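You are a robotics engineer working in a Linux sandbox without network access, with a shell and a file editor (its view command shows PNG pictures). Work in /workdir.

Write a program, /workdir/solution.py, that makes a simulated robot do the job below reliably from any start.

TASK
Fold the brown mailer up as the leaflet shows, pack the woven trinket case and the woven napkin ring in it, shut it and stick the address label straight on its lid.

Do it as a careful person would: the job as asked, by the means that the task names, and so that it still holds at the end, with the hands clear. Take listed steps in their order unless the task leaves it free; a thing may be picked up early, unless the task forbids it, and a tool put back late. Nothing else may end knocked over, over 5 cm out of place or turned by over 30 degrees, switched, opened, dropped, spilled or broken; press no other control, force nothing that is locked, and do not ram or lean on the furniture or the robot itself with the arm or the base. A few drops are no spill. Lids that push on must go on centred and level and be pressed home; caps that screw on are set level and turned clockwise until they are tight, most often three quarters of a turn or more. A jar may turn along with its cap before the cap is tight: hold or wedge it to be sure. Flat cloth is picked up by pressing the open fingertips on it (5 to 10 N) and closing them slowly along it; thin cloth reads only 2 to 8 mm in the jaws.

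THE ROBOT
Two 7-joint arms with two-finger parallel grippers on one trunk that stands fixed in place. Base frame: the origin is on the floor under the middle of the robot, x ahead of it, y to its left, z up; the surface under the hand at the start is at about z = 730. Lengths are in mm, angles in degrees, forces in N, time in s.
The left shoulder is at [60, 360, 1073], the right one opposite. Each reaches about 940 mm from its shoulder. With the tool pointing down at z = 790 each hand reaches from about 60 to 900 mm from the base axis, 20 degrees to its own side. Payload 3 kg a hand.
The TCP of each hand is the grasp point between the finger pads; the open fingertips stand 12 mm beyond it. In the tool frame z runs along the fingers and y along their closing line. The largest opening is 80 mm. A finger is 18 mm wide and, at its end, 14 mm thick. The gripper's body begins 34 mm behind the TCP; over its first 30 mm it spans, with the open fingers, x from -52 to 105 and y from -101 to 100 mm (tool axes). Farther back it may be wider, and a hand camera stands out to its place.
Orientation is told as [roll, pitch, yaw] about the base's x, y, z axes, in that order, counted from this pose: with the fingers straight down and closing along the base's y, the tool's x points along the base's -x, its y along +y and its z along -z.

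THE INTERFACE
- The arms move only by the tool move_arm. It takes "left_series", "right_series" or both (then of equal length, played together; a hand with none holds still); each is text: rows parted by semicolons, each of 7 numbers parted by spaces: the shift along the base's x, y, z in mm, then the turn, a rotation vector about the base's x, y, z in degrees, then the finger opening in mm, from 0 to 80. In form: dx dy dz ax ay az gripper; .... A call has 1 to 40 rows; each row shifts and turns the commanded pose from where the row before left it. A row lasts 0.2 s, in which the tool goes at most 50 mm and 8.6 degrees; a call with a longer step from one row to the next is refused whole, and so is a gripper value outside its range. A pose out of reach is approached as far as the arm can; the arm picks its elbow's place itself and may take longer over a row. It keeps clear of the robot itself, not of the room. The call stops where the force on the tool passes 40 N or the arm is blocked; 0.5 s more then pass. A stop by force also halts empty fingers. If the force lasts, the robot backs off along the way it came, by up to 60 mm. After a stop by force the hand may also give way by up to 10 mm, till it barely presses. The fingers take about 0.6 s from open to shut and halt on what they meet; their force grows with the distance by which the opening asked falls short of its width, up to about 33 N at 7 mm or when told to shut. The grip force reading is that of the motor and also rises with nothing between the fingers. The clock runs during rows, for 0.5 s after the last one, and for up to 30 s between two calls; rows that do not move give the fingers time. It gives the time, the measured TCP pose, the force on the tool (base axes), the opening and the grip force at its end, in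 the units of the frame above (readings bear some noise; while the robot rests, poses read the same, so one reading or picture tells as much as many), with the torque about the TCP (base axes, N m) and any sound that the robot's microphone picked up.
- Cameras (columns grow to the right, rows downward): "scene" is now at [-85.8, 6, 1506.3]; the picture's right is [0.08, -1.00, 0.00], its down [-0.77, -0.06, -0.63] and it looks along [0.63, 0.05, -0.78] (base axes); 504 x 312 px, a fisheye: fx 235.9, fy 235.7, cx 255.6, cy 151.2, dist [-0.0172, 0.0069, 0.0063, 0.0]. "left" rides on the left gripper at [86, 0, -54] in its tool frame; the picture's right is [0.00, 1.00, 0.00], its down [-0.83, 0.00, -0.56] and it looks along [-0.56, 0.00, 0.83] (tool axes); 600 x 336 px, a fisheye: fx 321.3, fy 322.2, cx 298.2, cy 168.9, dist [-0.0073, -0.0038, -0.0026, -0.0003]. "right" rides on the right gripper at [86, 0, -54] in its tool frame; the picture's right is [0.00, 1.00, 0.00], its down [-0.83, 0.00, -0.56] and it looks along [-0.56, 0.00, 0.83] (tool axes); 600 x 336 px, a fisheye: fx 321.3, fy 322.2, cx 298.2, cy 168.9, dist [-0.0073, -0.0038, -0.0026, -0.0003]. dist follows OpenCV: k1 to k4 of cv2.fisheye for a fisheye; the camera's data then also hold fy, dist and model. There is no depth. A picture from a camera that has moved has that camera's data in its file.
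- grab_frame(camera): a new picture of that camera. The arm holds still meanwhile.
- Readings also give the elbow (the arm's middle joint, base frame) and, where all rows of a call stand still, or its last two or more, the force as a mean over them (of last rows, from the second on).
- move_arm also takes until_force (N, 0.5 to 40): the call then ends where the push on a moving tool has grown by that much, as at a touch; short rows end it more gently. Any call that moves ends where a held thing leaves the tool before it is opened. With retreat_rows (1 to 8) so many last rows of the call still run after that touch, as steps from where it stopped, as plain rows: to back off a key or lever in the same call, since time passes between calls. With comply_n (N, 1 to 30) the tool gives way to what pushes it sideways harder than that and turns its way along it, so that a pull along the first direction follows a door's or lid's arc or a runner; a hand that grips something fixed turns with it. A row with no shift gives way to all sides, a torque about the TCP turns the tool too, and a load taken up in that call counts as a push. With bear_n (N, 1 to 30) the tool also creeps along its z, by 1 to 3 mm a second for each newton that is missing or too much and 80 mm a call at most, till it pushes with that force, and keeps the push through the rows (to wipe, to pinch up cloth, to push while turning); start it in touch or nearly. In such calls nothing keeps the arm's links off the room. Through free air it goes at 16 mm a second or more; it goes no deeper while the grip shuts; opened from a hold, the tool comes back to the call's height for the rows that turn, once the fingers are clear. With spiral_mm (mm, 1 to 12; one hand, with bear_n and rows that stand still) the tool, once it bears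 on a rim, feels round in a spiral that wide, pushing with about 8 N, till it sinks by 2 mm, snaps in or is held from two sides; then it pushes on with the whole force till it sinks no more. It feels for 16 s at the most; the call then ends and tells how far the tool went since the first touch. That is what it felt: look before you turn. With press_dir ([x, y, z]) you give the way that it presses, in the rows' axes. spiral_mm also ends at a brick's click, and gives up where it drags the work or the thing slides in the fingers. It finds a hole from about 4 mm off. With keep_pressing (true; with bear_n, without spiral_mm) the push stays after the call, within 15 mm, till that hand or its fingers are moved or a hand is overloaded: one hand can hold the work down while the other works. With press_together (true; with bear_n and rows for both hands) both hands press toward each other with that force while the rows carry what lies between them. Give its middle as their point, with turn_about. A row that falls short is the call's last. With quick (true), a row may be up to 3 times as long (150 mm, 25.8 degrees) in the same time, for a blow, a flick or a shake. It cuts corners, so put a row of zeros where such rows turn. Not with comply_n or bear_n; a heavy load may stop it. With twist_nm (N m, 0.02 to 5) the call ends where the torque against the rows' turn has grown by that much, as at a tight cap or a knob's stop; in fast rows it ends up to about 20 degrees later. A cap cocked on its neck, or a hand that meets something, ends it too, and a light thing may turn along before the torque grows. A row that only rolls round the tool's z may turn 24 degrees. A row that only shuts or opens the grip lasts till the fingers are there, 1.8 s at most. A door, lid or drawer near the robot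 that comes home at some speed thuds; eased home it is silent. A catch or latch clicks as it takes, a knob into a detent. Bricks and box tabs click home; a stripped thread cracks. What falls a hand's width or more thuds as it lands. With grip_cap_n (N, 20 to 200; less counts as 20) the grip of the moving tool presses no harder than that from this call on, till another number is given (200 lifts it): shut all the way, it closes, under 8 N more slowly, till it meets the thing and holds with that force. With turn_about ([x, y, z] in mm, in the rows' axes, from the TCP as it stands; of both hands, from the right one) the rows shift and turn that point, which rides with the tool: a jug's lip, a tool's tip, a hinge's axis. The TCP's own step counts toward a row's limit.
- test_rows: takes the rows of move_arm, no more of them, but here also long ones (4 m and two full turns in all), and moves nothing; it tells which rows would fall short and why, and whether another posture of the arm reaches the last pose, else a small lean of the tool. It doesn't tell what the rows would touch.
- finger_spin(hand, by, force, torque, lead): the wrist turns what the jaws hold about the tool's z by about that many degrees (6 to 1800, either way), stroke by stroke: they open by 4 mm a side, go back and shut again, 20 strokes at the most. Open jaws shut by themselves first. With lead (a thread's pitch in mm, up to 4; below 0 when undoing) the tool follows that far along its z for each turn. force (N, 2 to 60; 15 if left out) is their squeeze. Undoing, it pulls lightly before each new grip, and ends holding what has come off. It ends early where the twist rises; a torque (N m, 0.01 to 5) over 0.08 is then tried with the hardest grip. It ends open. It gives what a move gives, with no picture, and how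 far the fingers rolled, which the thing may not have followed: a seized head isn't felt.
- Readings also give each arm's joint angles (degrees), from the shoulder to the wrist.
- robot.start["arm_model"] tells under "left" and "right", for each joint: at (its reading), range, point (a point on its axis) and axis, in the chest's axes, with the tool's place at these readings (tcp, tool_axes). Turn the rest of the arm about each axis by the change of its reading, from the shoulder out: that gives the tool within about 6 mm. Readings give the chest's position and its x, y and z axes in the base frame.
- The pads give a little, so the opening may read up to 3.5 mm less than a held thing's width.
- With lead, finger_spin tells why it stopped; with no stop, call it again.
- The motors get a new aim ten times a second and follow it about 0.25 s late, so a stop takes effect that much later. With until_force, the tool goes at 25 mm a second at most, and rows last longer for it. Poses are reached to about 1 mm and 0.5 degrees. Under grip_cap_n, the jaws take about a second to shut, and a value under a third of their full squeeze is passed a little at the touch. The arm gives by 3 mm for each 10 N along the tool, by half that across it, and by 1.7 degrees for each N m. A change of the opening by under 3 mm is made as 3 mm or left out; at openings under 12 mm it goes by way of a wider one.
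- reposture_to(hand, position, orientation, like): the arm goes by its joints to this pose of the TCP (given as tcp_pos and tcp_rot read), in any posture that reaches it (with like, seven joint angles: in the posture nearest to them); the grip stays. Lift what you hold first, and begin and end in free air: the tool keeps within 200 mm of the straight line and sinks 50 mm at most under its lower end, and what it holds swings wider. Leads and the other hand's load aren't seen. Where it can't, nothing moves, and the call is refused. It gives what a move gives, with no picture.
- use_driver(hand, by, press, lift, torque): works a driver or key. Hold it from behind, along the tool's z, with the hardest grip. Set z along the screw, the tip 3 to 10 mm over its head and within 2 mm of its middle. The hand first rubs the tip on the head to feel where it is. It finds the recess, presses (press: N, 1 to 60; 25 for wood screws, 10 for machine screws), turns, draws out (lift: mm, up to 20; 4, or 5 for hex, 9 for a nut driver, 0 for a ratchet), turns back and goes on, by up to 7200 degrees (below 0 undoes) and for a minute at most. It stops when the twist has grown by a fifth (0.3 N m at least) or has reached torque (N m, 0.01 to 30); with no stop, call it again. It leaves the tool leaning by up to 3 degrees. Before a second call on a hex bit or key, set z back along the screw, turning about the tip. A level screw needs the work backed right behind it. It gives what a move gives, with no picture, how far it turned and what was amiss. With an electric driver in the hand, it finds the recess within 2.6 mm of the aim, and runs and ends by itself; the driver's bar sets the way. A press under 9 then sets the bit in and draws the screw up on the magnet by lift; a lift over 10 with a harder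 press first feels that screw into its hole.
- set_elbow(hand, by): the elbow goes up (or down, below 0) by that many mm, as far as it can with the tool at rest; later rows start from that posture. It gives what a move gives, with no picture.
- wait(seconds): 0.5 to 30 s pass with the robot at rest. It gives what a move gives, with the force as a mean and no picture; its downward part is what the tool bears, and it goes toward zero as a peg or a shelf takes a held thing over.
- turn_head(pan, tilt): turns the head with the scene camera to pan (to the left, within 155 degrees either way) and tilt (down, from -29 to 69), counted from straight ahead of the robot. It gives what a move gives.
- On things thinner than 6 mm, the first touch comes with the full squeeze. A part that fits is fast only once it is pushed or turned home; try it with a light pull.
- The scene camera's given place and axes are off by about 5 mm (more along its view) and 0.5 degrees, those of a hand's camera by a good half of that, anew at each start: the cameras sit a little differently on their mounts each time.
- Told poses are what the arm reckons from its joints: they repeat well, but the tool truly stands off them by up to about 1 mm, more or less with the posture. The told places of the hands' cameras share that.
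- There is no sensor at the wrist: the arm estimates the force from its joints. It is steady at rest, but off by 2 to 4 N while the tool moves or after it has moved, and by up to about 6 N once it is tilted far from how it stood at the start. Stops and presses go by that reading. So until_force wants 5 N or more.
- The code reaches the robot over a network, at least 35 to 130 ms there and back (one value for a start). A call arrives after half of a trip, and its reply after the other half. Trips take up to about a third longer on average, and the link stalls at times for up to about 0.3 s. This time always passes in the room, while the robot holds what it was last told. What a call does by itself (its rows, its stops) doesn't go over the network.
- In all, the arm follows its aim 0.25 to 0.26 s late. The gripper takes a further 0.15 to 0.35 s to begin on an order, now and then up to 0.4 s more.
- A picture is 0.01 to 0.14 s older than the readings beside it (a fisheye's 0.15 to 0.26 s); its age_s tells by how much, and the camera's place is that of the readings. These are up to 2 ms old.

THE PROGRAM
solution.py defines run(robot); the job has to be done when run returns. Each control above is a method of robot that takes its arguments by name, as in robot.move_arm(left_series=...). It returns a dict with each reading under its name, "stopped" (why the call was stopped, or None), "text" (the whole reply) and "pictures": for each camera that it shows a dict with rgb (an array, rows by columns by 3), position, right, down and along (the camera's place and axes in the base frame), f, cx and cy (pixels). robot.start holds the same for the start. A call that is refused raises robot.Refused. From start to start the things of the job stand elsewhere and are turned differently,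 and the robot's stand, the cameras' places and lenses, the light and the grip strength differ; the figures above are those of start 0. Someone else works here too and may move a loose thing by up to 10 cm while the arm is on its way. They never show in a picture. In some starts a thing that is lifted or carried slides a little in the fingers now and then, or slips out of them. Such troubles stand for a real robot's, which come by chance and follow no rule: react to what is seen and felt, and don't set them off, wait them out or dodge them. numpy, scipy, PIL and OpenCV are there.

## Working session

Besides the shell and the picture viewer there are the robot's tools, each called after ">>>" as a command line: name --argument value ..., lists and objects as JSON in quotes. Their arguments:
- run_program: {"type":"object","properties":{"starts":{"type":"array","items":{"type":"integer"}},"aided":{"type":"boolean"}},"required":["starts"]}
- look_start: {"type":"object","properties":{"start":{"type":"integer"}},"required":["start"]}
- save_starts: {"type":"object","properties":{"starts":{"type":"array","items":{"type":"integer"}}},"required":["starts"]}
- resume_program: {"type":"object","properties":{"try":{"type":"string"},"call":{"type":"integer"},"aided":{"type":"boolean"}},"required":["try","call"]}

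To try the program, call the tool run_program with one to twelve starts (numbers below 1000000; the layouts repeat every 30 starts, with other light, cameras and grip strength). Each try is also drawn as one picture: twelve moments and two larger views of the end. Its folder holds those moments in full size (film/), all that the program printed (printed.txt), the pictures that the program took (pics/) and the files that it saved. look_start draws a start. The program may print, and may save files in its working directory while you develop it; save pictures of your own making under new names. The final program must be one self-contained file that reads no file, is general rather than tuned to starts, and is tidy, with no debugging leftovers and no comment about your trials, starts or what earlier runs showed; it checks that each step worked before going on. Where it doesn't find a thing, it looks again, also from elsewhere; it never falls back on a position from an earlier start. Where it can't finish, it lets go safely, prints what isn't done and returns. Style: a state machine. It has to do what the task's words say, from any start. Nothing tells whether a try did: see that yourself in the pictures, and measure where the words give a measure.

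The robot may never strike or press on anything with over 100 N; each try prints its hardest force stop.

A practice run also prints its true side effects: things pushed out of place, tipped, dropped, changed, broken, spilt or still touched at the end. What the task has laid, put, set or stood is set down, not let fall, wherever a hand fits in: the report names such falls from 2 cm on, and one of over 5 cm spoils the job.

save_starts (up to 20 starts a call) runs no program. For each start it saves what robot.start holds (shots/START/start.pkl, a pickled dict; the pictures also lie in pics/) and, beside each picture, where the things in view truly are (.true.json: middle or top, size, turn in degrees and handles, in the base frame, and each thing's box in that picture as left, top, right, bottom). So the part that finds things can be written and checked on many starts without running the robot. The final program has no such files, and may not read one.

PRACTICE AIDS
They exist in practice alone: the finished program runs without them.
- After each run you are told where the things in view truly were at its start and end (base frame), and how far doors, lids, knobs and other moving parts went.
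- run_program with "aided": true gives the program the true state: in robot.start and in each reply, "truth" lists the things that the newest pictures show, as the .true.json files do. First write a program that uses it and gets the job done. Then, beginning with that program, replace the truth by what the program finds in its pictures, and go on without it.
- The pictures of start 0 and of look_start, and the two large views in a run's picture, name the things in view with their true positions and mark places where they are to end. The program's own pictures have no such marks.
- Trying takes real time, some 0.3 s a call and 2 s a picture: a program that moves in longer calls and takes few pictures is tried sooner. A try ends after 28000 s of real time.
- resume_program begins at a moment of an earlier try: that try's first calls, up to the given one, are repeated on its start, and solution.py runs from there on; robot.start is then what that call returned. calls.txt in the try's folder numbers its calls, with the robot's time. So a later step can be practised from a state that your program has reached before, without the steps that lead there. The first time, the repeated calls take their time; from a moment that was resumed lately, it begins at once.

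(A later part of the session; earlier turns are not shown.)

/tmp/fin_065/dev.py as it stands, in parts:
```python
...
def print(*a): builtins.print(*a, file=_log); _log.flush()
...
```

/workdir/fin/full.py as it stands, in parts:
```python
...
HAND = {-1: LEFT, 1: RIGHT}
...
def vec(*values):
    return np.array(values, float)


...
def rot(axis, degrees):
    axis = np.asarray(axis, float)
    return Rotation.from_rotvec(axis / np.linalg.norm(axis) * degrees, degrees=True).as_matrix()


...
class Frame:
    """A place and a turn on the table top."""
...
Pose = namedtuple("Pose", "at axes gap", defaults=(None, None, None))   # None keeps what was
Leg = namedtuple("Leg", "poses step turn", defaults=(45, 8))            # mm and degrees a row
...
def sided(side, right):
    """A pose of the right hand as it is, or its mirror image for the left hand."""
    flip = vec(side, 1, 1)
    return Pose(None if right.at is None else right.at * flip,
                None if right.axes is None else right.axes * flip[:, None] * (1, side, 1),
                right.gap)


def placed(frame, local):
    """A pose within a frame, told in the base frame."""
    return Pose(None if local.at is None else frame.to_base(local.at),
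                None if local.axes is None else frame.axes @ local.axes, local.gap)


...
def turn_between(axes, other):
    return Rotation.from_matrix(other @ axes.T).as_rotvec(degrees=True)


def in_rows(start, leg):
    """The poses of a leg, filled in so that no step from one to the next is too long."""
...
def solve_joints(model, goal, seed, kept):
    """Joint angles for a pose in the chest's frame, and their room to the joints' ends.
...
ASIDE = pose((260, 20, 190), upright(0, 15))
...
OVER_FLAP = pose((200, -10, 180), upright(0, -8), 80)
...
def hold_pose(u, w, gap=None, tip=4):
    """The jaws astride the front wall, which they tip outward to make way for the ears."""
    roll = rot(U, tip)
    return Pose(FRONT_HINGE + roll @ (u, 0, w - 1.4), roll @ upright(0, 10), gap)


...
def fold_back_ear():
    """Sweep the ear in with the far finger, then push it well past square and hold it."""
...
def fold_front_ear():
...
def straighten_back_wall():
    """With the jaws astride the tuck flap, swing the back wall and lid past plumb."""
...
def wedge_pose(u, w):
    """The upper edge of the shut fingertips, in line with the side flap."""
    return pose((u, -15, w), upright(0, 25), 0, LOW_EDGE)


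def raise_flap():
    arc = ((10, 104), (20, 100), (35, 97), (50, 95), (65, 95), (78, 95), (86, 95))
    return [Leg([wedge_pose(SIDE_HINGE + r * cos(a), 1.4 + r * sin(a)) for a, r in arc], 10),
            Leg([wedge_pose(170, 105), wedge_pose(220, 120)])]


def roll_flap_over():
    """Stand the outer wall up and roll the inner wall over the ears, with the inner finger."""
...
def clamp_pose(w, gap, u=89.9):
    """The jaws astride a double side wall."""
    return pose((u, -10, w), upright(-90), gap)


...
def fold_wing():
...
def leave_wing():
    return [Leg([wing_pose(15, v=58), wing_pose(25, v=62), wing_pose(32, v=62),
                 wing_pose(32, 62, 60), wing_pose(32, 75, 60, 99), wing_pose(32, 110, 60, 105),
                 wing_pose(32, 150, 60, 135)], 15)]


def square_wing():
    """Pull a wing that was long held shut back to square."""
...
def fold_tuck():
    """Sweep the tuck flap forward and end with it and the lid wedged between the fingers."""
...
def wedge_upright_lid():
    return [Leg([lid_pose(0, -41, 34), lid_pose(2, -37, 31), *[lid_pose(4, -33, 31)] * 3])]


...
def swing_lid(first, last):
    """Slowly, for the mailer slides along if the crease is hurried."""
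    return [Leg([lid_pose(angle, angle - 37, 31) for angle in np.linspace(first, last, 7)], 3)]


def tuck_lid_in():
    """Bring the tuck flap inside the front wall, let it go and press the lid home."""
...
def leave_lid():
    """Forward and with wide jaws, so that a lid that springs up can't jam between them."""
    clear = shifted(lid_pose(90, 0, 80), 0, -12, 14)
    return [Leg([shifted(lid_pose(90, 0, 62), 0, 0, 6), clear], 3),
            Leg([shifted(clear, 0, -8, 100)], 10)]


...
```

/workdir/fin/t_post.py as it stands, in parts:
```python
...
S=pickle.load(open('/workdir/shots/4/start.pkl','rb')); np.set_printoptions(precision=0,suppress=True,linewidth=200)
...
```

```bash
cd /workdir/fin; head -c 600 t_tw.py; cat > t_dls.py <<'E'
exec(open('t_post.py').read().split("M={")[0])
def jac(m,j):
    pts=[vec(*p) for p in m['point']]; axs=[vec(*a) for a in m['axis']]; at,axes=vec(*m['tcp']),np.transpose(m['tool_axes'])
    for i in reversed(range(7)):
        t=rot(m['axis'][i],j[i]-m['at'][i]); p=vec(*m['point'][i])
        at,axes=t@(at-p)+p,t@axes
        for k in range(i+1,7): pts[k]=t@(pts[k]-p)+p; axs[k]=t@axs[k]
    J=np.array([[*np.cross(a,at-p)/1000,*a] for a,p in zip(axs,pts)]).T
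    return at+(0,0,1073),axes,J
def follow(m,j,rows,W=np.ones(7),damp=1e-4,bias=0,rest=None):
    lo,hi=np.transpose(m['range']); j=vec(*j); out=[]
    for r in rows:
        for it in range(4):
            at,axes,J=jac(m,j); e=np.r_[(r.at-at)/1000,np.radians(turn_between(axes,r.axes))]
            Jp=(J*W).T@np.linalg.inv((J*W)@J.T+damp*np.eye(6))
            d=np.degrees(Jp@e)
            if bias and it==0: d+=(np.eye(7)-Jp@J)@(bias*((rest if rest is not None else (lo+hi)/2)-j))
            j=np.clip(j+d,lo,hi)
        out.append(j)
    return np.array(out)
if __name__=='__main__':
  m=S['arm_model']['right']
  cases=[(Frame(500.8,168.3,-89.9),[37,13,2,125,-9,48,-45],[[6,41,28,116,56,18,-118],[19,48,34,103,113,-6,-124],[31,51,12,86,164,-32,-140]]),
   (Frame(441.6,78.1,-90),[29,-2,5,144,-9,42,-48],[[14,29,12,131,80,27,-141],[27,32,17,125,130,11,-134],[51,27,-8,140,58,3,-23],[61,31,-14,134,52,6,-11]])]
  for f,j0,obs in cases:
    for kw in (dict(),dict(damp=2.5e-3),dict(bias=0.02),dict(bias=0.1)):
        cur=placed(f,OVER_FLAP); j=j0; print(kw)
        for leg,o in zip(fold_back_ear(),obs):
            rows=in_rows(cur,leg._replace(poses=[placed(f,p) for p in leg.poses])); cur=rows[-1]
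            j=follow(m,j,rows,**kw)[-1]; print('   ',j,o)
E
python3 t_dls.py
```

```text
exec(open('/workdir/fin/p1.py').read()+open('/workdir/fin/p3.py').read())
import pickle
m=pickle.load(open('/workdir/shots/4/start.pkl','rb'))['arm_model']['left']
np.set_printoptions(precision=1,suppress=True)
for t in (45,35,20,0): print(twisted(m,vec(-33,1,51,142,-12,40,-62),t))
{}
    [   6.   41.   28.  116.   56.   17. -118.] [6, 41, 28, 116, 56, 18, -118]
    [  19.   49.   34.  103.  113.   -6. -124.] [19, 48, 34, 103, 113, -6, -124]
    [  13.   58.   41.   89.  125.  -33. -112.] [31, 51, 12, 86, 164, -32, -140]
{'damp': 0.0025}
    [   6.   41.   28.  116.   56.   17. -118.] [6, 41, 28, 116, 56, 18, -118]
    [  11.   53.   44.  105.   92.  -13. -108.] [19, 48, 34, 103, 113, -6, -124]
    [ 64.  37. -21. 122.  47.  15.  -6.] [31, 51, 12, 86, 164, -32, -140]
{'bias': 0.02}
    [   4.   42.   30.  117.   54.   16. -117.] [6, 41, 28, 116, 56, 18, -118]
    [  4.  57.  52. 113.  66. -19. -88.] [19, 48, 34, 103, 113, -6, -124]
    [ 62.  37. -19. 123.  44.  14.  -4.] [31, 51, 12, 86, 164, -32, -140]
{'bias': 0.1}
    [  -1.   44.   35.  117.   46.   14. -112.] [6, 41, 28, 116, 56, 18, -118]
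    [  9.  51.  40. 121.  26. -15. -43.] [19, 48, 34, 103, 113, -6, -124]
    [ 52.  35. -10. 124.  28.  10.   7.] [31, 51, 12, 86, 164, -32, -140]
{}
    [  16.   29.   11.  131.   81.   28. -141.] [14, 29, 12, 131, 80, 27, -141]
    [  28.   32.   17.  125.  130.   11. -133.] [27, 32, 17, 125, 130, 11, -134]
    [ 51.  27.  -8. 140.  58.   3. -23.] [51, 27, -8, 140, 58, 3, -23]
    [ 62.  31. -14. 134.  52.   6. -11.] [61, 31, -14, 134, 52, 6, -11]
{'damp': 0.0025}
    [  16.   29.   11.  131.   81.   28. -141.] [14, 29, 12, 131, 80, 27, -141]
    [  28.   32.   16.  125.  130.   11. -133.] [27, 32, 17, 125, 130, 11, -134]
    [  2.  44.  45. 121. 110. -30. -92.] [51, 27, -8, 140, 58, 3, -23]
    [  9.  49.  44. 112. 112. -33. -92.] [61, 31, -14, 134, 52, 6, -11]
{'bias': 0.02}
    [  14.   29.   13.  131.   80.   27. -141.] [14, 29, 12, 131, 80, 27, -141]
    [  29.   31.   15.  125.  129.   12. -132.] [27, 32, 17, 125, 130, 11, -134]
    [ 51.  27.  -7. 140.  57.   3. -22.] [51, 27, -8, 140, 58, 3, -23]
    [ 59.  31. -12. 135.  49.   5.  -9.] [61, 31, -14, 134, 52, 6, -11]
{'bias': 0.1}
    [   9.   29.   18.  131.   78.   24. -140.] [14, 29, 12, 131, 80, 27, -141]
    [  38.   30.    7.  127.  127.   15. -126.] [27, 32, 17, 125, 130, 11, -134]
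    [ 51.  27.  -7. 140.  57.   3. -22.] [51, 27, -8, 140, 58, 3, -23]
    [ 55.  30.  -8. 136.  42.   4.  -3.] [61, 31, -14, 134, 52, 6, -11]
```

```bash
cd /workdir/fin; cat > t_dls2.py <<'E'
exec(open('t_dls.py').read().split("if __name__=='__main__':")[0])
import sys
def rows_of(f,side,start,legs,step=30,turn=8):
    cur=placed(f,sided(side,start)); return in_rows(cur,Leg([placed(f,sided(side,p)) for l in legs for p in l.poses],step,turn))
def start_j(m,f,side,p,tw):
    g=placed(f,sided(side,p)); seed=vec(20-tw,15,tw,135,0,40,-60); return solve_joints(m,Pose(g.at-(0,0,1073),g.axes),seed,2)[0]
M={'ears':(OVER_FLAP,fold_back_ear()+fold_front_ear()+[Leg([OVER_FLAP])]),
   'wall':(OVER_FLAP,[Leg([wedge_pose(250,90),wedge_pose(230,12),wedge_pose(203,12)])]+raise_flap()+roll_flap_over()+[Leg([clamp_pose(14,9),clamp_pose(90,9)])]),
   'str':(OVER_FLAP,straighten_back_wall()),
   'wingR':(ASIDE,fold_wing()+leave_wing()+square_wing()+[Leg([ASIDE])]),
   'wingL':(hold_pose(190,180),fold_wing()+leave_wing()+fold_tuck()+wedge_upright_lid()+swing_lid(4,55)+tuck_lid_in()+leave_lid())}
if __name__=='__main__':
  for name,side in eval(sys.argv[1]):
    m=S['arm_model'][HAND[side]]; lo,hi=np.transpose(m['range']); print(name,side)
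    for x,y in eval(sys.argv[2]):
        f=Frame(x,y,-90); rows=rows_of(f,side,*M[name]); out=[]
        for tw in eval(sys.argv[3]):
            Q=follow(m,start_j(m,f,side,M[name][0],tw),rows); mg=np.minimum(Q-lo,hi-Q).min(0); mg[5]=99
            out.append('%d: %3d/%3d(J%d)'%(tw,Q[:,5].min(),mg.min(),mg.argmin()+1))
        print('  ',x,y,' '.join(out))
E
time python3 t_dls2.py "[('ears',1),('ears',-1)]" "[(462,0),(431,30),(442,78),(495,120),(500,168),(510,210),(525,270),(577,45)]" "(-75,-60,-45,-30,-15,0,20,45)"
```

```text
ears 1
   462 0 -75: -33/  0(J1) -60:  13/ 12(J4) -45:  11/ 12(J4) -30:   8/ 12(J4) -15:   5/ 12(J4) 0:   1/ 12(J4) 20:  -4/ 12(J4) 45: -33/  0(J7)
   431 30 -75: -33/  0(J1) -60: -33/  0(J1) -45:   9/ 11(J4) -30:   6/ 11(J4) -15:   2/ 11(J4) 0:  -1/ 11(J4) 20: -32/ 13(J4) 45: -33/  3(J7)
   442 78 -75:  10/ 18(J4) -60:   9/ 18(J4) -45:   7/ 18(J4) -30:   5/ 18(J4) -15:   1/ 18(J4) 0:  -3/ 17(J4) 20: -33/  4(J7) 45: -33/  4(J7)
   495 120 -75:  17/ 29(J4) -60:  13/ 28(J4) -45:  11/ 28(J4) -30:   8/ 27(J4) -15:   4/ 27(J4) 0:   0/ 27(J4) 20: -25/ 27(J4) 45: -18/ 25(J4)
   500 168 -75:  23/ 35(J4) -60:  15/ 35(J4) -45:  11/ 34(J4) -30:   7/ 33(J4) -15:   3/ 33(J4) 0:  -8/ 32(J4) 20: -17/ 32(J4) 45: -15/ 29(J4)
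   510 210 -75:  29/ 34(J2) -60:  18/ 40(J2) -45:  12/ 41(J4) -30:   7/ 40(J4) -15:   0/ 39(J4) 0: -10/ 39(J4) 20: -11/ 38(J4) 45: -12/ 35(J4)
   525 270 -75:  34/ 25(J2) -60:  23/ 31(J2) -45:  15/ 34(J2) -30:   8/ 36(J2) -15:   2/ 38(J2) 0:  -2/ 39(J2) 20:  -5/ 38(J2) 45:  -6/ 30(J2)
   577 45 -75:  30/ 33(J4) -60:  22/ 32(J4) -45:  18/ 31(J4) -30:  15/ 31(J4) -15:  12/ 30(J4) 0:   3/ 30(J4) 20:  -5/ 29(J4) 45:  -7/ 26(J4)
ears -1
   462 0 -75: -33/  0(J1) -60:  13/ 12(J4) -45:  11/ 12(J4) -30:   8/ 12(J4) -15:   5/ 12(J4) 0:   1/ 12(J4) 20:  -4/ 12(J4) 45: -33/  0(J7)
   431 30 -75:  14/  6(J4) -60: -33/  0(J1) -45: -33/  0(J1) -30:   9/  5(J4) -15:   5/  5(J4) 0:   0/  5(J4) 20:  -4/  5(J4) 45: -33/  0(J7)
   442 78 -75:  26/  4(J4) -60: -33/  0(J1) -45: -33/  0(J1) -30:  11/  1(J4) -15:   7/  2(J4) 0:   1/  3(J4) 20:  -3/  3(J4) 45: -32/  7(J4)
   495 120 -75: -11/  0(J1) -60:  19/  7(J4) -45:  17/  8(J4) -30:  12/  8(J4) -15:   8/  8(J4) 0:   4/  8(J4) 20:   2/  8(J4) 45: -13/  8(J4)
   500 168 -75:  -7/  0(J1) -60:  20/  7(J4) -45:  19/  7(J4) -30:  14/  7(J4) -15:   9/  8(J4) 0:   5/  8(J4) 20:   2/  8(J4) 45:  -3/  8(J4)
   510 210 -75:  -1/  0(J1) -60:  23/  9(J4) -45:  19/  9(J4) -30:  15/  9(J4) -15:  10/ 10(J4) 0:   6/ 10(J4) 20:   3/ 10(J4) 45:   1/ 10(J4)
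   525 270 -75:  26/ 14(J4) -60:  24/ 14(J4) -45:  21/ 14(J4) -30:  16/ 14(J4) -15:  12/ 14(J4) 0:   9/ 14(J4) 20:   5/ 13(J4) 45:   3/ 13(J4)
   577 45 -75:  27/ 26(J4) -60:  22/ 25(J4) -45:  19/ 25(J4) -30:  16/ 25(J4) -15:  14/ 24(J4) 0:  11/ 24(J4) 20:  -1/ 24(J4) 45:  -5/ 21(J4)
real	0m32.985s
user	0m33.085s
sys	0m0.072s
```

```bash
cd /workdir/fin; (python3 t_dls2.py "[('wall',1),('wall',-1),('str',-1)]" "[(462,0),(431,30),(495,120),(510,210),(525,270),(577,45)]" "(-45,-30,-15,0,20,45)" > /tmp/o1 &  python3 t_dls2.py "[('wingR',1),('wingL',-1)]" "[(462,0),(431,30),(495,135),(510,170),(510,220),(577,45)]" "(-60,-40,-20,0,20,40,60)" > /tmp/o2; wait); cat /tmp/o1 /tmp/o2
```

```text
wall 1
   462 0 -45:  16/ 16(J4) -30:  15/ 16(J4) -15:  13/ 15(J4) 0:  12/ 15(J4) 20:  11/ 15(J4) 45:   7/ 15(J4)
   431 30 -45:  -6/  8(J1) -30:  11/ 11(J4) -15:  11/ 11(J4) 0:  10/ 11(J4) 20:  10/ 11(J4) 45:   8/ 11(J4)
   495 120 -45:  19/ 30(J4) -30:  17/ 29(J4) -15:  16/ 28(J4) 0:  11/ 28(J4) 20:   2/ 27(J4) 45:   0/ 26(J4)
   510 210 -45:  23/ 41(J4) -30:  19/ 40(J4) -15:  12/ 39(J4) 0:   6/ 38(J4) 20:   1/ 36(J4) 45:   2/ 36(J4)
   525 270 -45:  27/ 35(J2) -30:  19/ 39(J2) -15:  12/ 42(J2) 0:   6/ 44(J2) 20:   4/ 44(J4) 45:   7/ 44(J2)
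   577 45 -45:  27/ 40(J4) -30:  25/ 39(J4) -15:  22/ 38(J4) 0:  18/ 37(J4) 20:  12/ 37(J4) 45:  11/ 36(J4)
wall -1
   462 0 -45:  16/ 16(J4) -30:  15/ 16(J4) -15:  13/ 15(J4) 0:  12/ 15(J4) 20:  11/ 15(J4) 45:   7/ 15(J4)
   431 30 -45:  -2/  8(J4) -30:  10/  8(J4) -15:   9/  9(J4) 0:   8/  9(J4) 20:   8/  9(J4) 45:  10/  9(J4)
   495 120 -45:  23/ 22(J4) -30:  17/ 21(J4) -15:  13/ 20(J4) 0:  11/ 20(J4) 20:  11/ 20(J4) 45:  13/ 19(J4)
   510 210 -45:  22/ 25(J4) -30:  16/ 25(J4) -15:  12/ 25(J4) 0:  10/ 25(J4) 20:  10/ 25(J4) 45:  12/ 25(J4)
   525 270 -45:  22/ 30(J4) -30:  17/ 29(J4) -15:  14/ 28(J4) 0:  12/ 28(J4) 20:  11/ 28(J4) 45:  13/ 28(J4)
   577 45 -45:  28/ 37(J4) -30:  26/ 36(J4) -15:  23/ 35(J4) 0:  22/ 35(J4) 20:  17/ 34(J4) 45:  14/ 34(J4)
str -1
   462 0 -45:  27/ 30(J4) -30:  26/ 30(J4) -15:  27/ 30(J4) 0:  27/ 30(J4) 20:  28/ 30(J4) 45:  29/ 29(J4)
   431 30 -45:  25/ 23(J4) -30:  25/ 22(J4) -15:  25/ 22(J4) 0:  25/ 22(J4) 20:  25/ 22(J4) 45:  25/ 22(J4)
   495 120 -45:  23/ 27(J4) -30:  23/ 27(J4) -15:  23/ 27(J4) 0:  23/ 27(J4) 20:  23/ 27(J4) 45:  24/ 27(J4)
   510 210 -45:  22/ 24(J4) -30:  22/ 24(J4) -15:  22/ 24(J4) 0:  22/ 24(J4) 20:  22/ 24(J4) 45:  22/ 24(J4)
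   525 270 -45:  22/ 25(J4) -30:  22/ 25(J4) -15:  22/ 25(J4) 0:  22/ 25(J4) 20:  22/ 25(J4) 45:  22/ 25(J4)
   577 45 -45:  31/ 48(J4) -30:  30/ 48(J4) -15:  30/ 48(J4) 0:  30/ 48(J4) 20:  32/ 48(J4) 45:  35/ 47(J2)
wingR 1
   462 0 -60:  13/ 13(J5) -40:  16/ 10(J5) -20:  17/  6(J5) 0:  16/  2(J5) 20:  14/  0(J5) 40:  14/  0(J5) 60: -33/  4(J4)
   431 30 -60: -33/  0(J1) -40:   9/  1(J5) -20:  13/  0(J5) 0:  14/  0(J5) 20:  15/  0(J5) 40:  15/  0(J5) 60:   8/  1(J2)
   495 135 -60:  11/ 10(J5) -40:   9/  4(J5) -20:   7/  0(J5) 0:   7/  0(J5) 20:   7/  0(J5) 40: -33/ 21(J4) 60: -33/ 21(J4)
   510 170 -60:   8/ 13(J5) -40:   5/  6(J5) -20:   3/  0(J5) 0:   3/  0(J5) 20:   2/  0(J5) 40: -33/ 27(J4) 60: -33/ 25(J2)
   510 220 -60:   3/ 16(J5) -40:   0/  6(J5) -20:  -2/  0(J5) 0:  -2/  0(J5) 20: -33/ 19(J2) 40: -33/ 28(J2) 60: -33/ 21(J2)
   577 45 -60:  20/ 29(J5) -40:  14/ 26(J5) -20:   9/ 21(J5) 0:   5/ 12(J5) 20: -33/  0(J7) 40: -33/ 29(J4) 60: -33/ 26(J2)
wingL -1
   462 0 -60:  12/  0(J1) -40:  11/  0(J1) -20:  -6/ 13(J4) 0:  -3/ 14(J4) 20:  12/ 15(J4) 40:  18/ 15(J4) 60:  10/ 17(J4)
   431 30 -60:  29/  0(J2) -40:  15/  0(J1) -20:  -9/  7(J4) 0:  10/  8(J4) 20:  16/  9(J4) 40:  -8/ 11(J4) 60:   9/ 13(J4)
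   495 135 -60:  16/  0(J1) -40: -25/ 15(J4) -20: -21/ 16(J4) 0: -29/ 16(J4) 20:   3/ 17(J4) 40:   9/ 17(J4) 60:  12/ 19(J4)
   510 170 -60:  12/  0(J1) -40: -26/ 19(J4) -20: -24/ 16(J4) 0: -28/ 19(J4) 20:   0/ 20(J4) 40:   5/ 20(J4) 60:   9/ 21(J4)
   510 220 -60:   7/  0(J1) -40: -31/ 15(J4) -20: -29/ 13(J4) 0: -33/ 16(J4) 20:  -5/ 17(J4) 40:   2/ 17(J4) 60:   6/ 17(J4)
   577 45 -60:  -5/ 34(J4) -40:  -7/ 33(J4) -20:  -7/ 33(J4) 0:  -7/ 32(J4) 20:  -3/ 32(J4) 40:   9/ 32(J4) 60:  15/ 32(J4)
```

```bash
cd /workdir/fin; wc -l p*.py; cat p3.py
```

```text
  178 p1.py
  278 p2.py
  315 p3.py
  324 p4.py
  232 p5.py
  631 p6.py
   31 probe1.py
   30 probe2.py
 2019 total

# ---------------------------------------------------------------- moving

TIP = 12.3                  # the fingertips lie this far beyond the TCP
LOW_EDGE = vec(-9, 0, TIP)  # the fingertips' edge on the side away from the camera
TOOL_DOWN = np.diag([-1.0, 1.0, -1.0])
GIVE = 0.3                  # the arm gives by so many mm for each N along the tool
HIGH = 240.0                # the TCP passes over everything at this height
UPPER_ARM, FOREARM = 2, 4   # the joints that roll them
EASY_POSTURE = vec(0, 15, 0, 135, 0, 40, -60)

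Pose = namedtuple("Pose", "at axes gap", defaults=(None, None, None))   # None keeps what was
Leg = namedtuple("Leg", "poses step turn", defaults=(45, 8))            # mm and degrees a row


def upright(camera=0, lean=0, toward=0):
    """Tool axes with the fingers down; camera and toward (of the lean) are angles from u."""
    x = vec(cos(camera), sin(camera), 0)
    return rot((-sin(toward), cos(toward), 0), lean) @ np.column_stack([x, np.cross(x, W), -W])


def pose(point, axes, gap=None, part=(0, 0, TIP)):
    """The pose that brings a part of the hand (in tool axes) to a point."""
    return Pose(vec(*point) - axes @ vec(*part), axes, gap)


def shifted(start, *shift):
    return start._replace(at=start.at + shift)


def sided(side, right):
    """A pose of the right hand as it is, or its mirror image for the left hand."""
    flip = vec(side, 1, 1)
    return Pose(None if right.at is None else right.at * flip,
                None if right.axes is None else right.axes * flip[:, None] * (1, side, 1),
                right.gap)


def placed(frame, local):
    """A pose within a frame, told in the base frame."""
    return Pose(None if local.at is None else frame.to_base(local.at),
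                None if local.axes is None else frame.axes @ local.axes, local.gap)


def gaps_early(poses):
    """The fingers follow late, so each pose asks for the next one's opening."""
    return [this._replace(gap=after.gap) for this, after in zip(poses, poses[1:] + poses[-1:])]


def dwell(seconds, gap=None):
    return Leg([Pose(gap=gap)] * round(seconds / 0.2))


def turn_between(axes, other):
    return Rotation.from_matrix(other @ axes.T).as_rotvec(degrees=True)


def in_rows(start, leg):
    """The poses of a leg, filled in so that no step from one to the next is too long."""
    rows = []
    for goal in leg.poses:
        goal = Pose(*(old if new is None else new for old, new in zip(start, goal)))
        shift, turn = goal.at - start.at, turn_between(start.axes, goal.axes)
        steps = max(np.linalg.norm(shift) / leg.step, np.linalg.norm(turn) / leg.turn)
        count = max(1, math.ceil(steps - 1e-6))
        for share in np.arange(1, count + 1) / count:
            turned = Rotation.from_rotvec(turn * share, degrees=True).as_matrix()
            rows.append(Pose(start.at + shift * share, turned @ start.axes, goal.gap))
        start = goal
    return rows


def as_text(start, rows):
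    steps = [(*(row.at - before.at), *turn_between(before.axes, row.axes), row.gap)
             for before, row in zip([start] + rows, rows)]
    return "; ".join(" ".join(f"{value:.3f}" for value in step) for step in steps)


def solve_joints(model, goal, seed, kept):
    """Joint angles for a pose in the chest's frame, and their room to the joints' ends.

    They are sought from seed on; the joint with the index kept stays near its angle there.
    """
    low, high = np.transpose(model["range"])

    def miss(angles):
        at, axes = vec(*model["tcp"]), np.transpose(model["tool_axes"])
        for i in reversed(range(7)):
            turn = rot(model["axis"][i], angles[i] - model["at"][i])
            at, axes = turn @ (at - model["point"][i]) + model["point"][i], turn @ axes
        cramp = 4 * np.exp(-np.minimum(angles - low, high - angles) / 12)
        return [*(at - goal.at), *5 * turn_between(axes, goal.axes),
                (angles[kept] - seed[kept]) / 20, *cramp]

    found = optimize.least_squares(miss, np.clip(seed, low + 1, high - 1), bounds=(low, high),
                                   ftol=1e-3, max_nfev=80)
    room = np.minimum(found.x - low, high - found.x).min()
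    return found.x, room - np.linalg.norm(found.fun[:6])


class Arms:
    """Moves the hands through poses that are told in self.frame."""

    def __init__(self, robot):
        self.robot = robot
        self.readings = dict(robot.start)
        self.frame = ROOM
        self.clicks = 0
        self.aim = {side: Pose(gap=80) for side in HAND}
        self.resync(*HAND)

    def call(self, control, **arguments):
        try:
            reply = getattr(self.robot, control)(**arguments)
        except self.robot.Refused as refusal:
            raise Trouble(f"{control} was refused: {refusal}") from refusal
        self.readings.update(reply)
        self.clicks += len(re.findall("heard:.*click", reply["text"]))
        return reply

    def reading(self, side, name):
        return np.array(self.readings[f"{HAND[side]}_{name}"], float)

    def gap(self, side):
        return float(self.reading(side, "finger_gap"))

    def measured(self, side):
        turn = Rotation.from_euler("xyz", self.reading(side, "tcp_rot"), degrees=True)
        return Pose(self.reading(side, "tcp_pos"), turn.as_matrix() @ TOOL_DOWN, self.gap(side))

    def resync(self, *sides):
        """Take the measured poses for the commanded ones."""
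        for side in sides:
            self.aim[side] = self.measured(side)._replace(gap=self.aim[side].gap)

    def aimed(self, side):
        at, axes, gap = self.aim[side]
        return Pose(self.frame.to_local(at), self.frame.axes.T @ axes, gap)

    def point(self, side, part=(0, 0, TIP)):
        """Where a part of the hand is measured to be."""
        at, axes, _ = self.measured(side)
        return self.frame.to_local(at + axes @ part)

    def _rows(self, side, leg):
        poses = [placed(self.frame, local) for local in leg.poses]
        return in_rows(self.aim[side], leg._replace(poses=poses))

    def move(self, legs, **options):
        """Play a leg for each side given, together. Tells whether a touch ended it."""
        paths = {side: self._rows(side, leg) for side, leg in legs.items()}
        while any(paths.values()):
            count = min(40, max(map(len, paths.values())))
            series = {}
            for side, path in paths.items():
                path += [(path or [self.aim[side]])[-1]] * (count - len(path))
                series[f"{HAND[side]}_series"] = as_text(self.aim[side], path[:count])
                self.aim[side] = path[count - 1]
            reply = self.call("move_arm", **series, **options)
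            stopped = reply["stopped"] or ""
            missed = re.search(r"out of reach.*short by ([\d.]+) mm and ([\d.]+)", reply["text"])
            if stopped or missed:
                self.resync(*paths)
            if "as was asked" in stopped or ("until_force" in options and "force" in stopped):
                return True
            if "left the tool" in stopped:
                count = int(re.search(r"stopped in row (\d+)", reply["text"]).group(1)) - 1
            elif stopped or (missed and max(map(float, missed.groups())) > 4):
                raise Trouble(stopped or missed.group(0))
            paths = {side: in_rows(self.aim[side], Leg(path[count:], 49, 8.5))
                     for side, path in paths.items()}
        return False

    def go(self, side, *poses, step=45, **options):
        return self.move({side: Leg(poses, step)}, **options)

    def shift(self, side, *shift, step=45):
        self.go(side, shifted(self.aimed(side), *shift), step=step)

    def play(self, side, legs, **options):
        """Play the legs of a motion that is written for the right hand."""
        for leg in legs:
            poses = [sided(side, right) for right in leg.poses]
            self.move({side: leg._replace(poses=poses)}, **options)

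    def feel_down(self, side, height, step=4):
        """Lower the fingertips toward a height. Gives theirs if they touch on the way."""
        goal = shifted(self.aimed(side), 0, 0, height - self.point(side)[2])
        return self.point(side)[2] if self.go(side, goal, step=step, until_force=7) else None

    def skim(self, legs):
        """Play legs just over the table, minding the fingertips' height as they go.

        Ends early where a finger rides up on something. Gives the index of the last poses.
        """
        lifts, count = dict.fromkeys(legs, 0.0), len(legs[1].poses)
        for first in range(0, count, 2):
            parts = {side: leg.poses[first:first + 2] for side, leg in legs.items()}
            touched = self.move({side: Leg([shifted(each, 0, 0, lifts[side]) for each in part], 12)
                                 for side, part in parts.items()}, until_force=15)
            heights = {side: self.point(side, LOW_EDGE)[2] for side in legs}
            print("   skim", vec(*heights.values()), vec(*lifts.values()), touched)  # DEV
            if touched and min(heights.values()) > 0.9:
                raise Trouble("a hand met something")
            if first > 2 and max(heights.values()) > CARD - 0.2:
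                break
            for side, part in parts.items():
                lifts[side] += 0.6 * ((part[-1].at + part[-1].axes @ LOW_EDGE)[2] - heights[side])
        return min(first + 1, count - 1)

    def bear(self, side, force, seconds, gap=None, **options):
        """Press along the fingers. Leave the press by let_up."""
        self.move({side: dwell(seconds, gap)}, bear_n=force, **options)
        self.resync(side)

    def let_up(self, side, *shift):
        self.shift(side, *shift, step=8)
        self.resync(side)

    def reaches(self, side, legs):
        """Whether the arm could play a motion from where it stands."""
        rows = self._rows(side, Leg([sided(side, right) for leg in legs for right in leg.poses]))
        rows = rows[::-math.ceil(len(rows) / 40)][::-1]
        reply = self.call("test_rows", **{f"{HAND[side]}_series": as_text(self.aim[side], rows)})
        return "fall short" not in reply["text"]

    def route(self, side, goal, height=HIGH):
        """Poses up to a height, across and down. The wrist turns by way of its middle."""
        start = self.aimed(side)
        height = max(height, goal.at[2])
        first = vec(*start.at[:2], max(height, start.at[2]))
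        last = vec(*goal.at[:2], height)
        middle = self.frame.axes.T @ ROOM.axes @ sided(side, Pose(axes=upright())).axes
        turns = [turn_between(middle, axes) for axes in (start.axes, goal.axes)]
        across = [Pose(first + (last - first) * share,
                       Rotation.from_rotvec(turns[0] + (turns[1] - turns[0]) * share,
                                            degrees=True).as_matrix() @ middle, goal.gap)
                  for share in (0.5, 1)]
        return [Pose(first), *across, goal]

    def travel(self, goals, height=HIGH, twist=10):
        """Take hands to their goals; two that move together swing apart on the way."""
        routes = {side: self.route(side, goal, height) for side, goal in goals.items()}
        bow = 0 if len(routes) < 2 else (420 - routes[1][1].at[0] + routes[-1][1].at[0]) / 2
        if bow > 60:
            self.move({side: Leg([route.pop(0), shifted(route.pop(0), side * bow, 0, 0)])
                       for side, route in routes.items()})
        self.move({side: Leg(route) for side, route in routes.items()})
        for side in goals:
            self.untwist(side, twist)

    def joints_for(self, side, local, seed, kept=UPPER_ARM):
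        at, axes, _ = placed(self.frame, local)
        chest = np.array(self.readings["chest axes"])
        goal = Pose(chest @ (at - self.readings["chest position"]), chest @ axes)
        return solve_joints(self.robot.start["arm_model"][HAND[side]], goal, seed, kept)

    def reposture(self, side, local, angles):
        at, axes, _ = placed(self.frame, local)
        turn = Rotation.from_matrix(axes @ TOOL_DOWN).as_euler("xyz", degrees=True)
        reply = self.call("reposture_to", hand=HAND[side], position=at.tolist(),
                          orientation=turn.tolist(), like=angles.tolist())
        self.aim[side] = Pose(at, axes, self.aim[side].gap)
        if reply["stopped"]:
            self.resync(side)

    def untwist(self, side, twist, stride=50, joint=UPPER_ARM):
        """Undo what the joints have drifted, and roll one of them to the angle twist.

        The hand strays on the way, the less the shorter the joints' strides are.
        """
        now, here = self.reading(side, "joint angles"), self.aimed(side)
        seed = vec(now[0] + now[2], 15, 0, 135, 0, 40, now[4] + now[6])
        seed[[joint, 0 if joint == UPPER_ARM else 6]] += twist, -twist
        goal, room = self.joints_for(side, here, seed, joint)
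        steps = math.ceil((abs(goal - now).max() - 12) / stride) if room > 0 else 0
        with contextlib.suppress(Trouble):
            for angles in np.linspace(now, goal, steps + 1)[1:]:
                self.reposture(side, here, angles)

    def limber(self, side, legs):
        """In free air, swing the elbow to where the arm can play a motion."""
        for twist in (0, -20, 20, -35, 0):
            self.untwist(side, twist)
            if self.reaches(side, legs):
                return
        self.make_way(side, legs, strides=3)

    def make_way(self, side, legs, strides=8):
        """Roll the wrist that bulges more toward the other outward, till a motion fits in."""
        for _ in range(strides):
            if self.reaches(side, legs):
                break
            arm = max(HAND, key=lambda each: self.reading(each, "joint angles")[FOREARM])
            seed, here = self.reading(arm, "joint angles") + (0, 0, 0, 0, -10, 0, 10), self.aimed(arm)
            self.reposture(arm, here, self.joints_for(arm, here, seed, FOREARM)[0])

    def rise(self, side):
        """Straight up to the passing height, or by the joints if one is at its end."""
        here = self.aimed(side)
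        goal = shifted(here, 0, 0, max(0, HIGH - here.at[2]))
        if self.reaches(side, [Leg([sided(side, goal)])]):
            self.go(side, goal, step=20)
        else:
            self.reposture(side, goal, self.joints_for(side, goal, EASY_POSTURE)[0])
        self.resync(side)

    def rest(self, *sides):
        """Take hands out of the way."""
        frame, self.frame = self.frame, ROOM
        try:
            self.travel({side: sided(side, Pose(vec(440, 520, 290), upright(), 80))
                         for side in sides})
        finally:
            self.frame = frame
```

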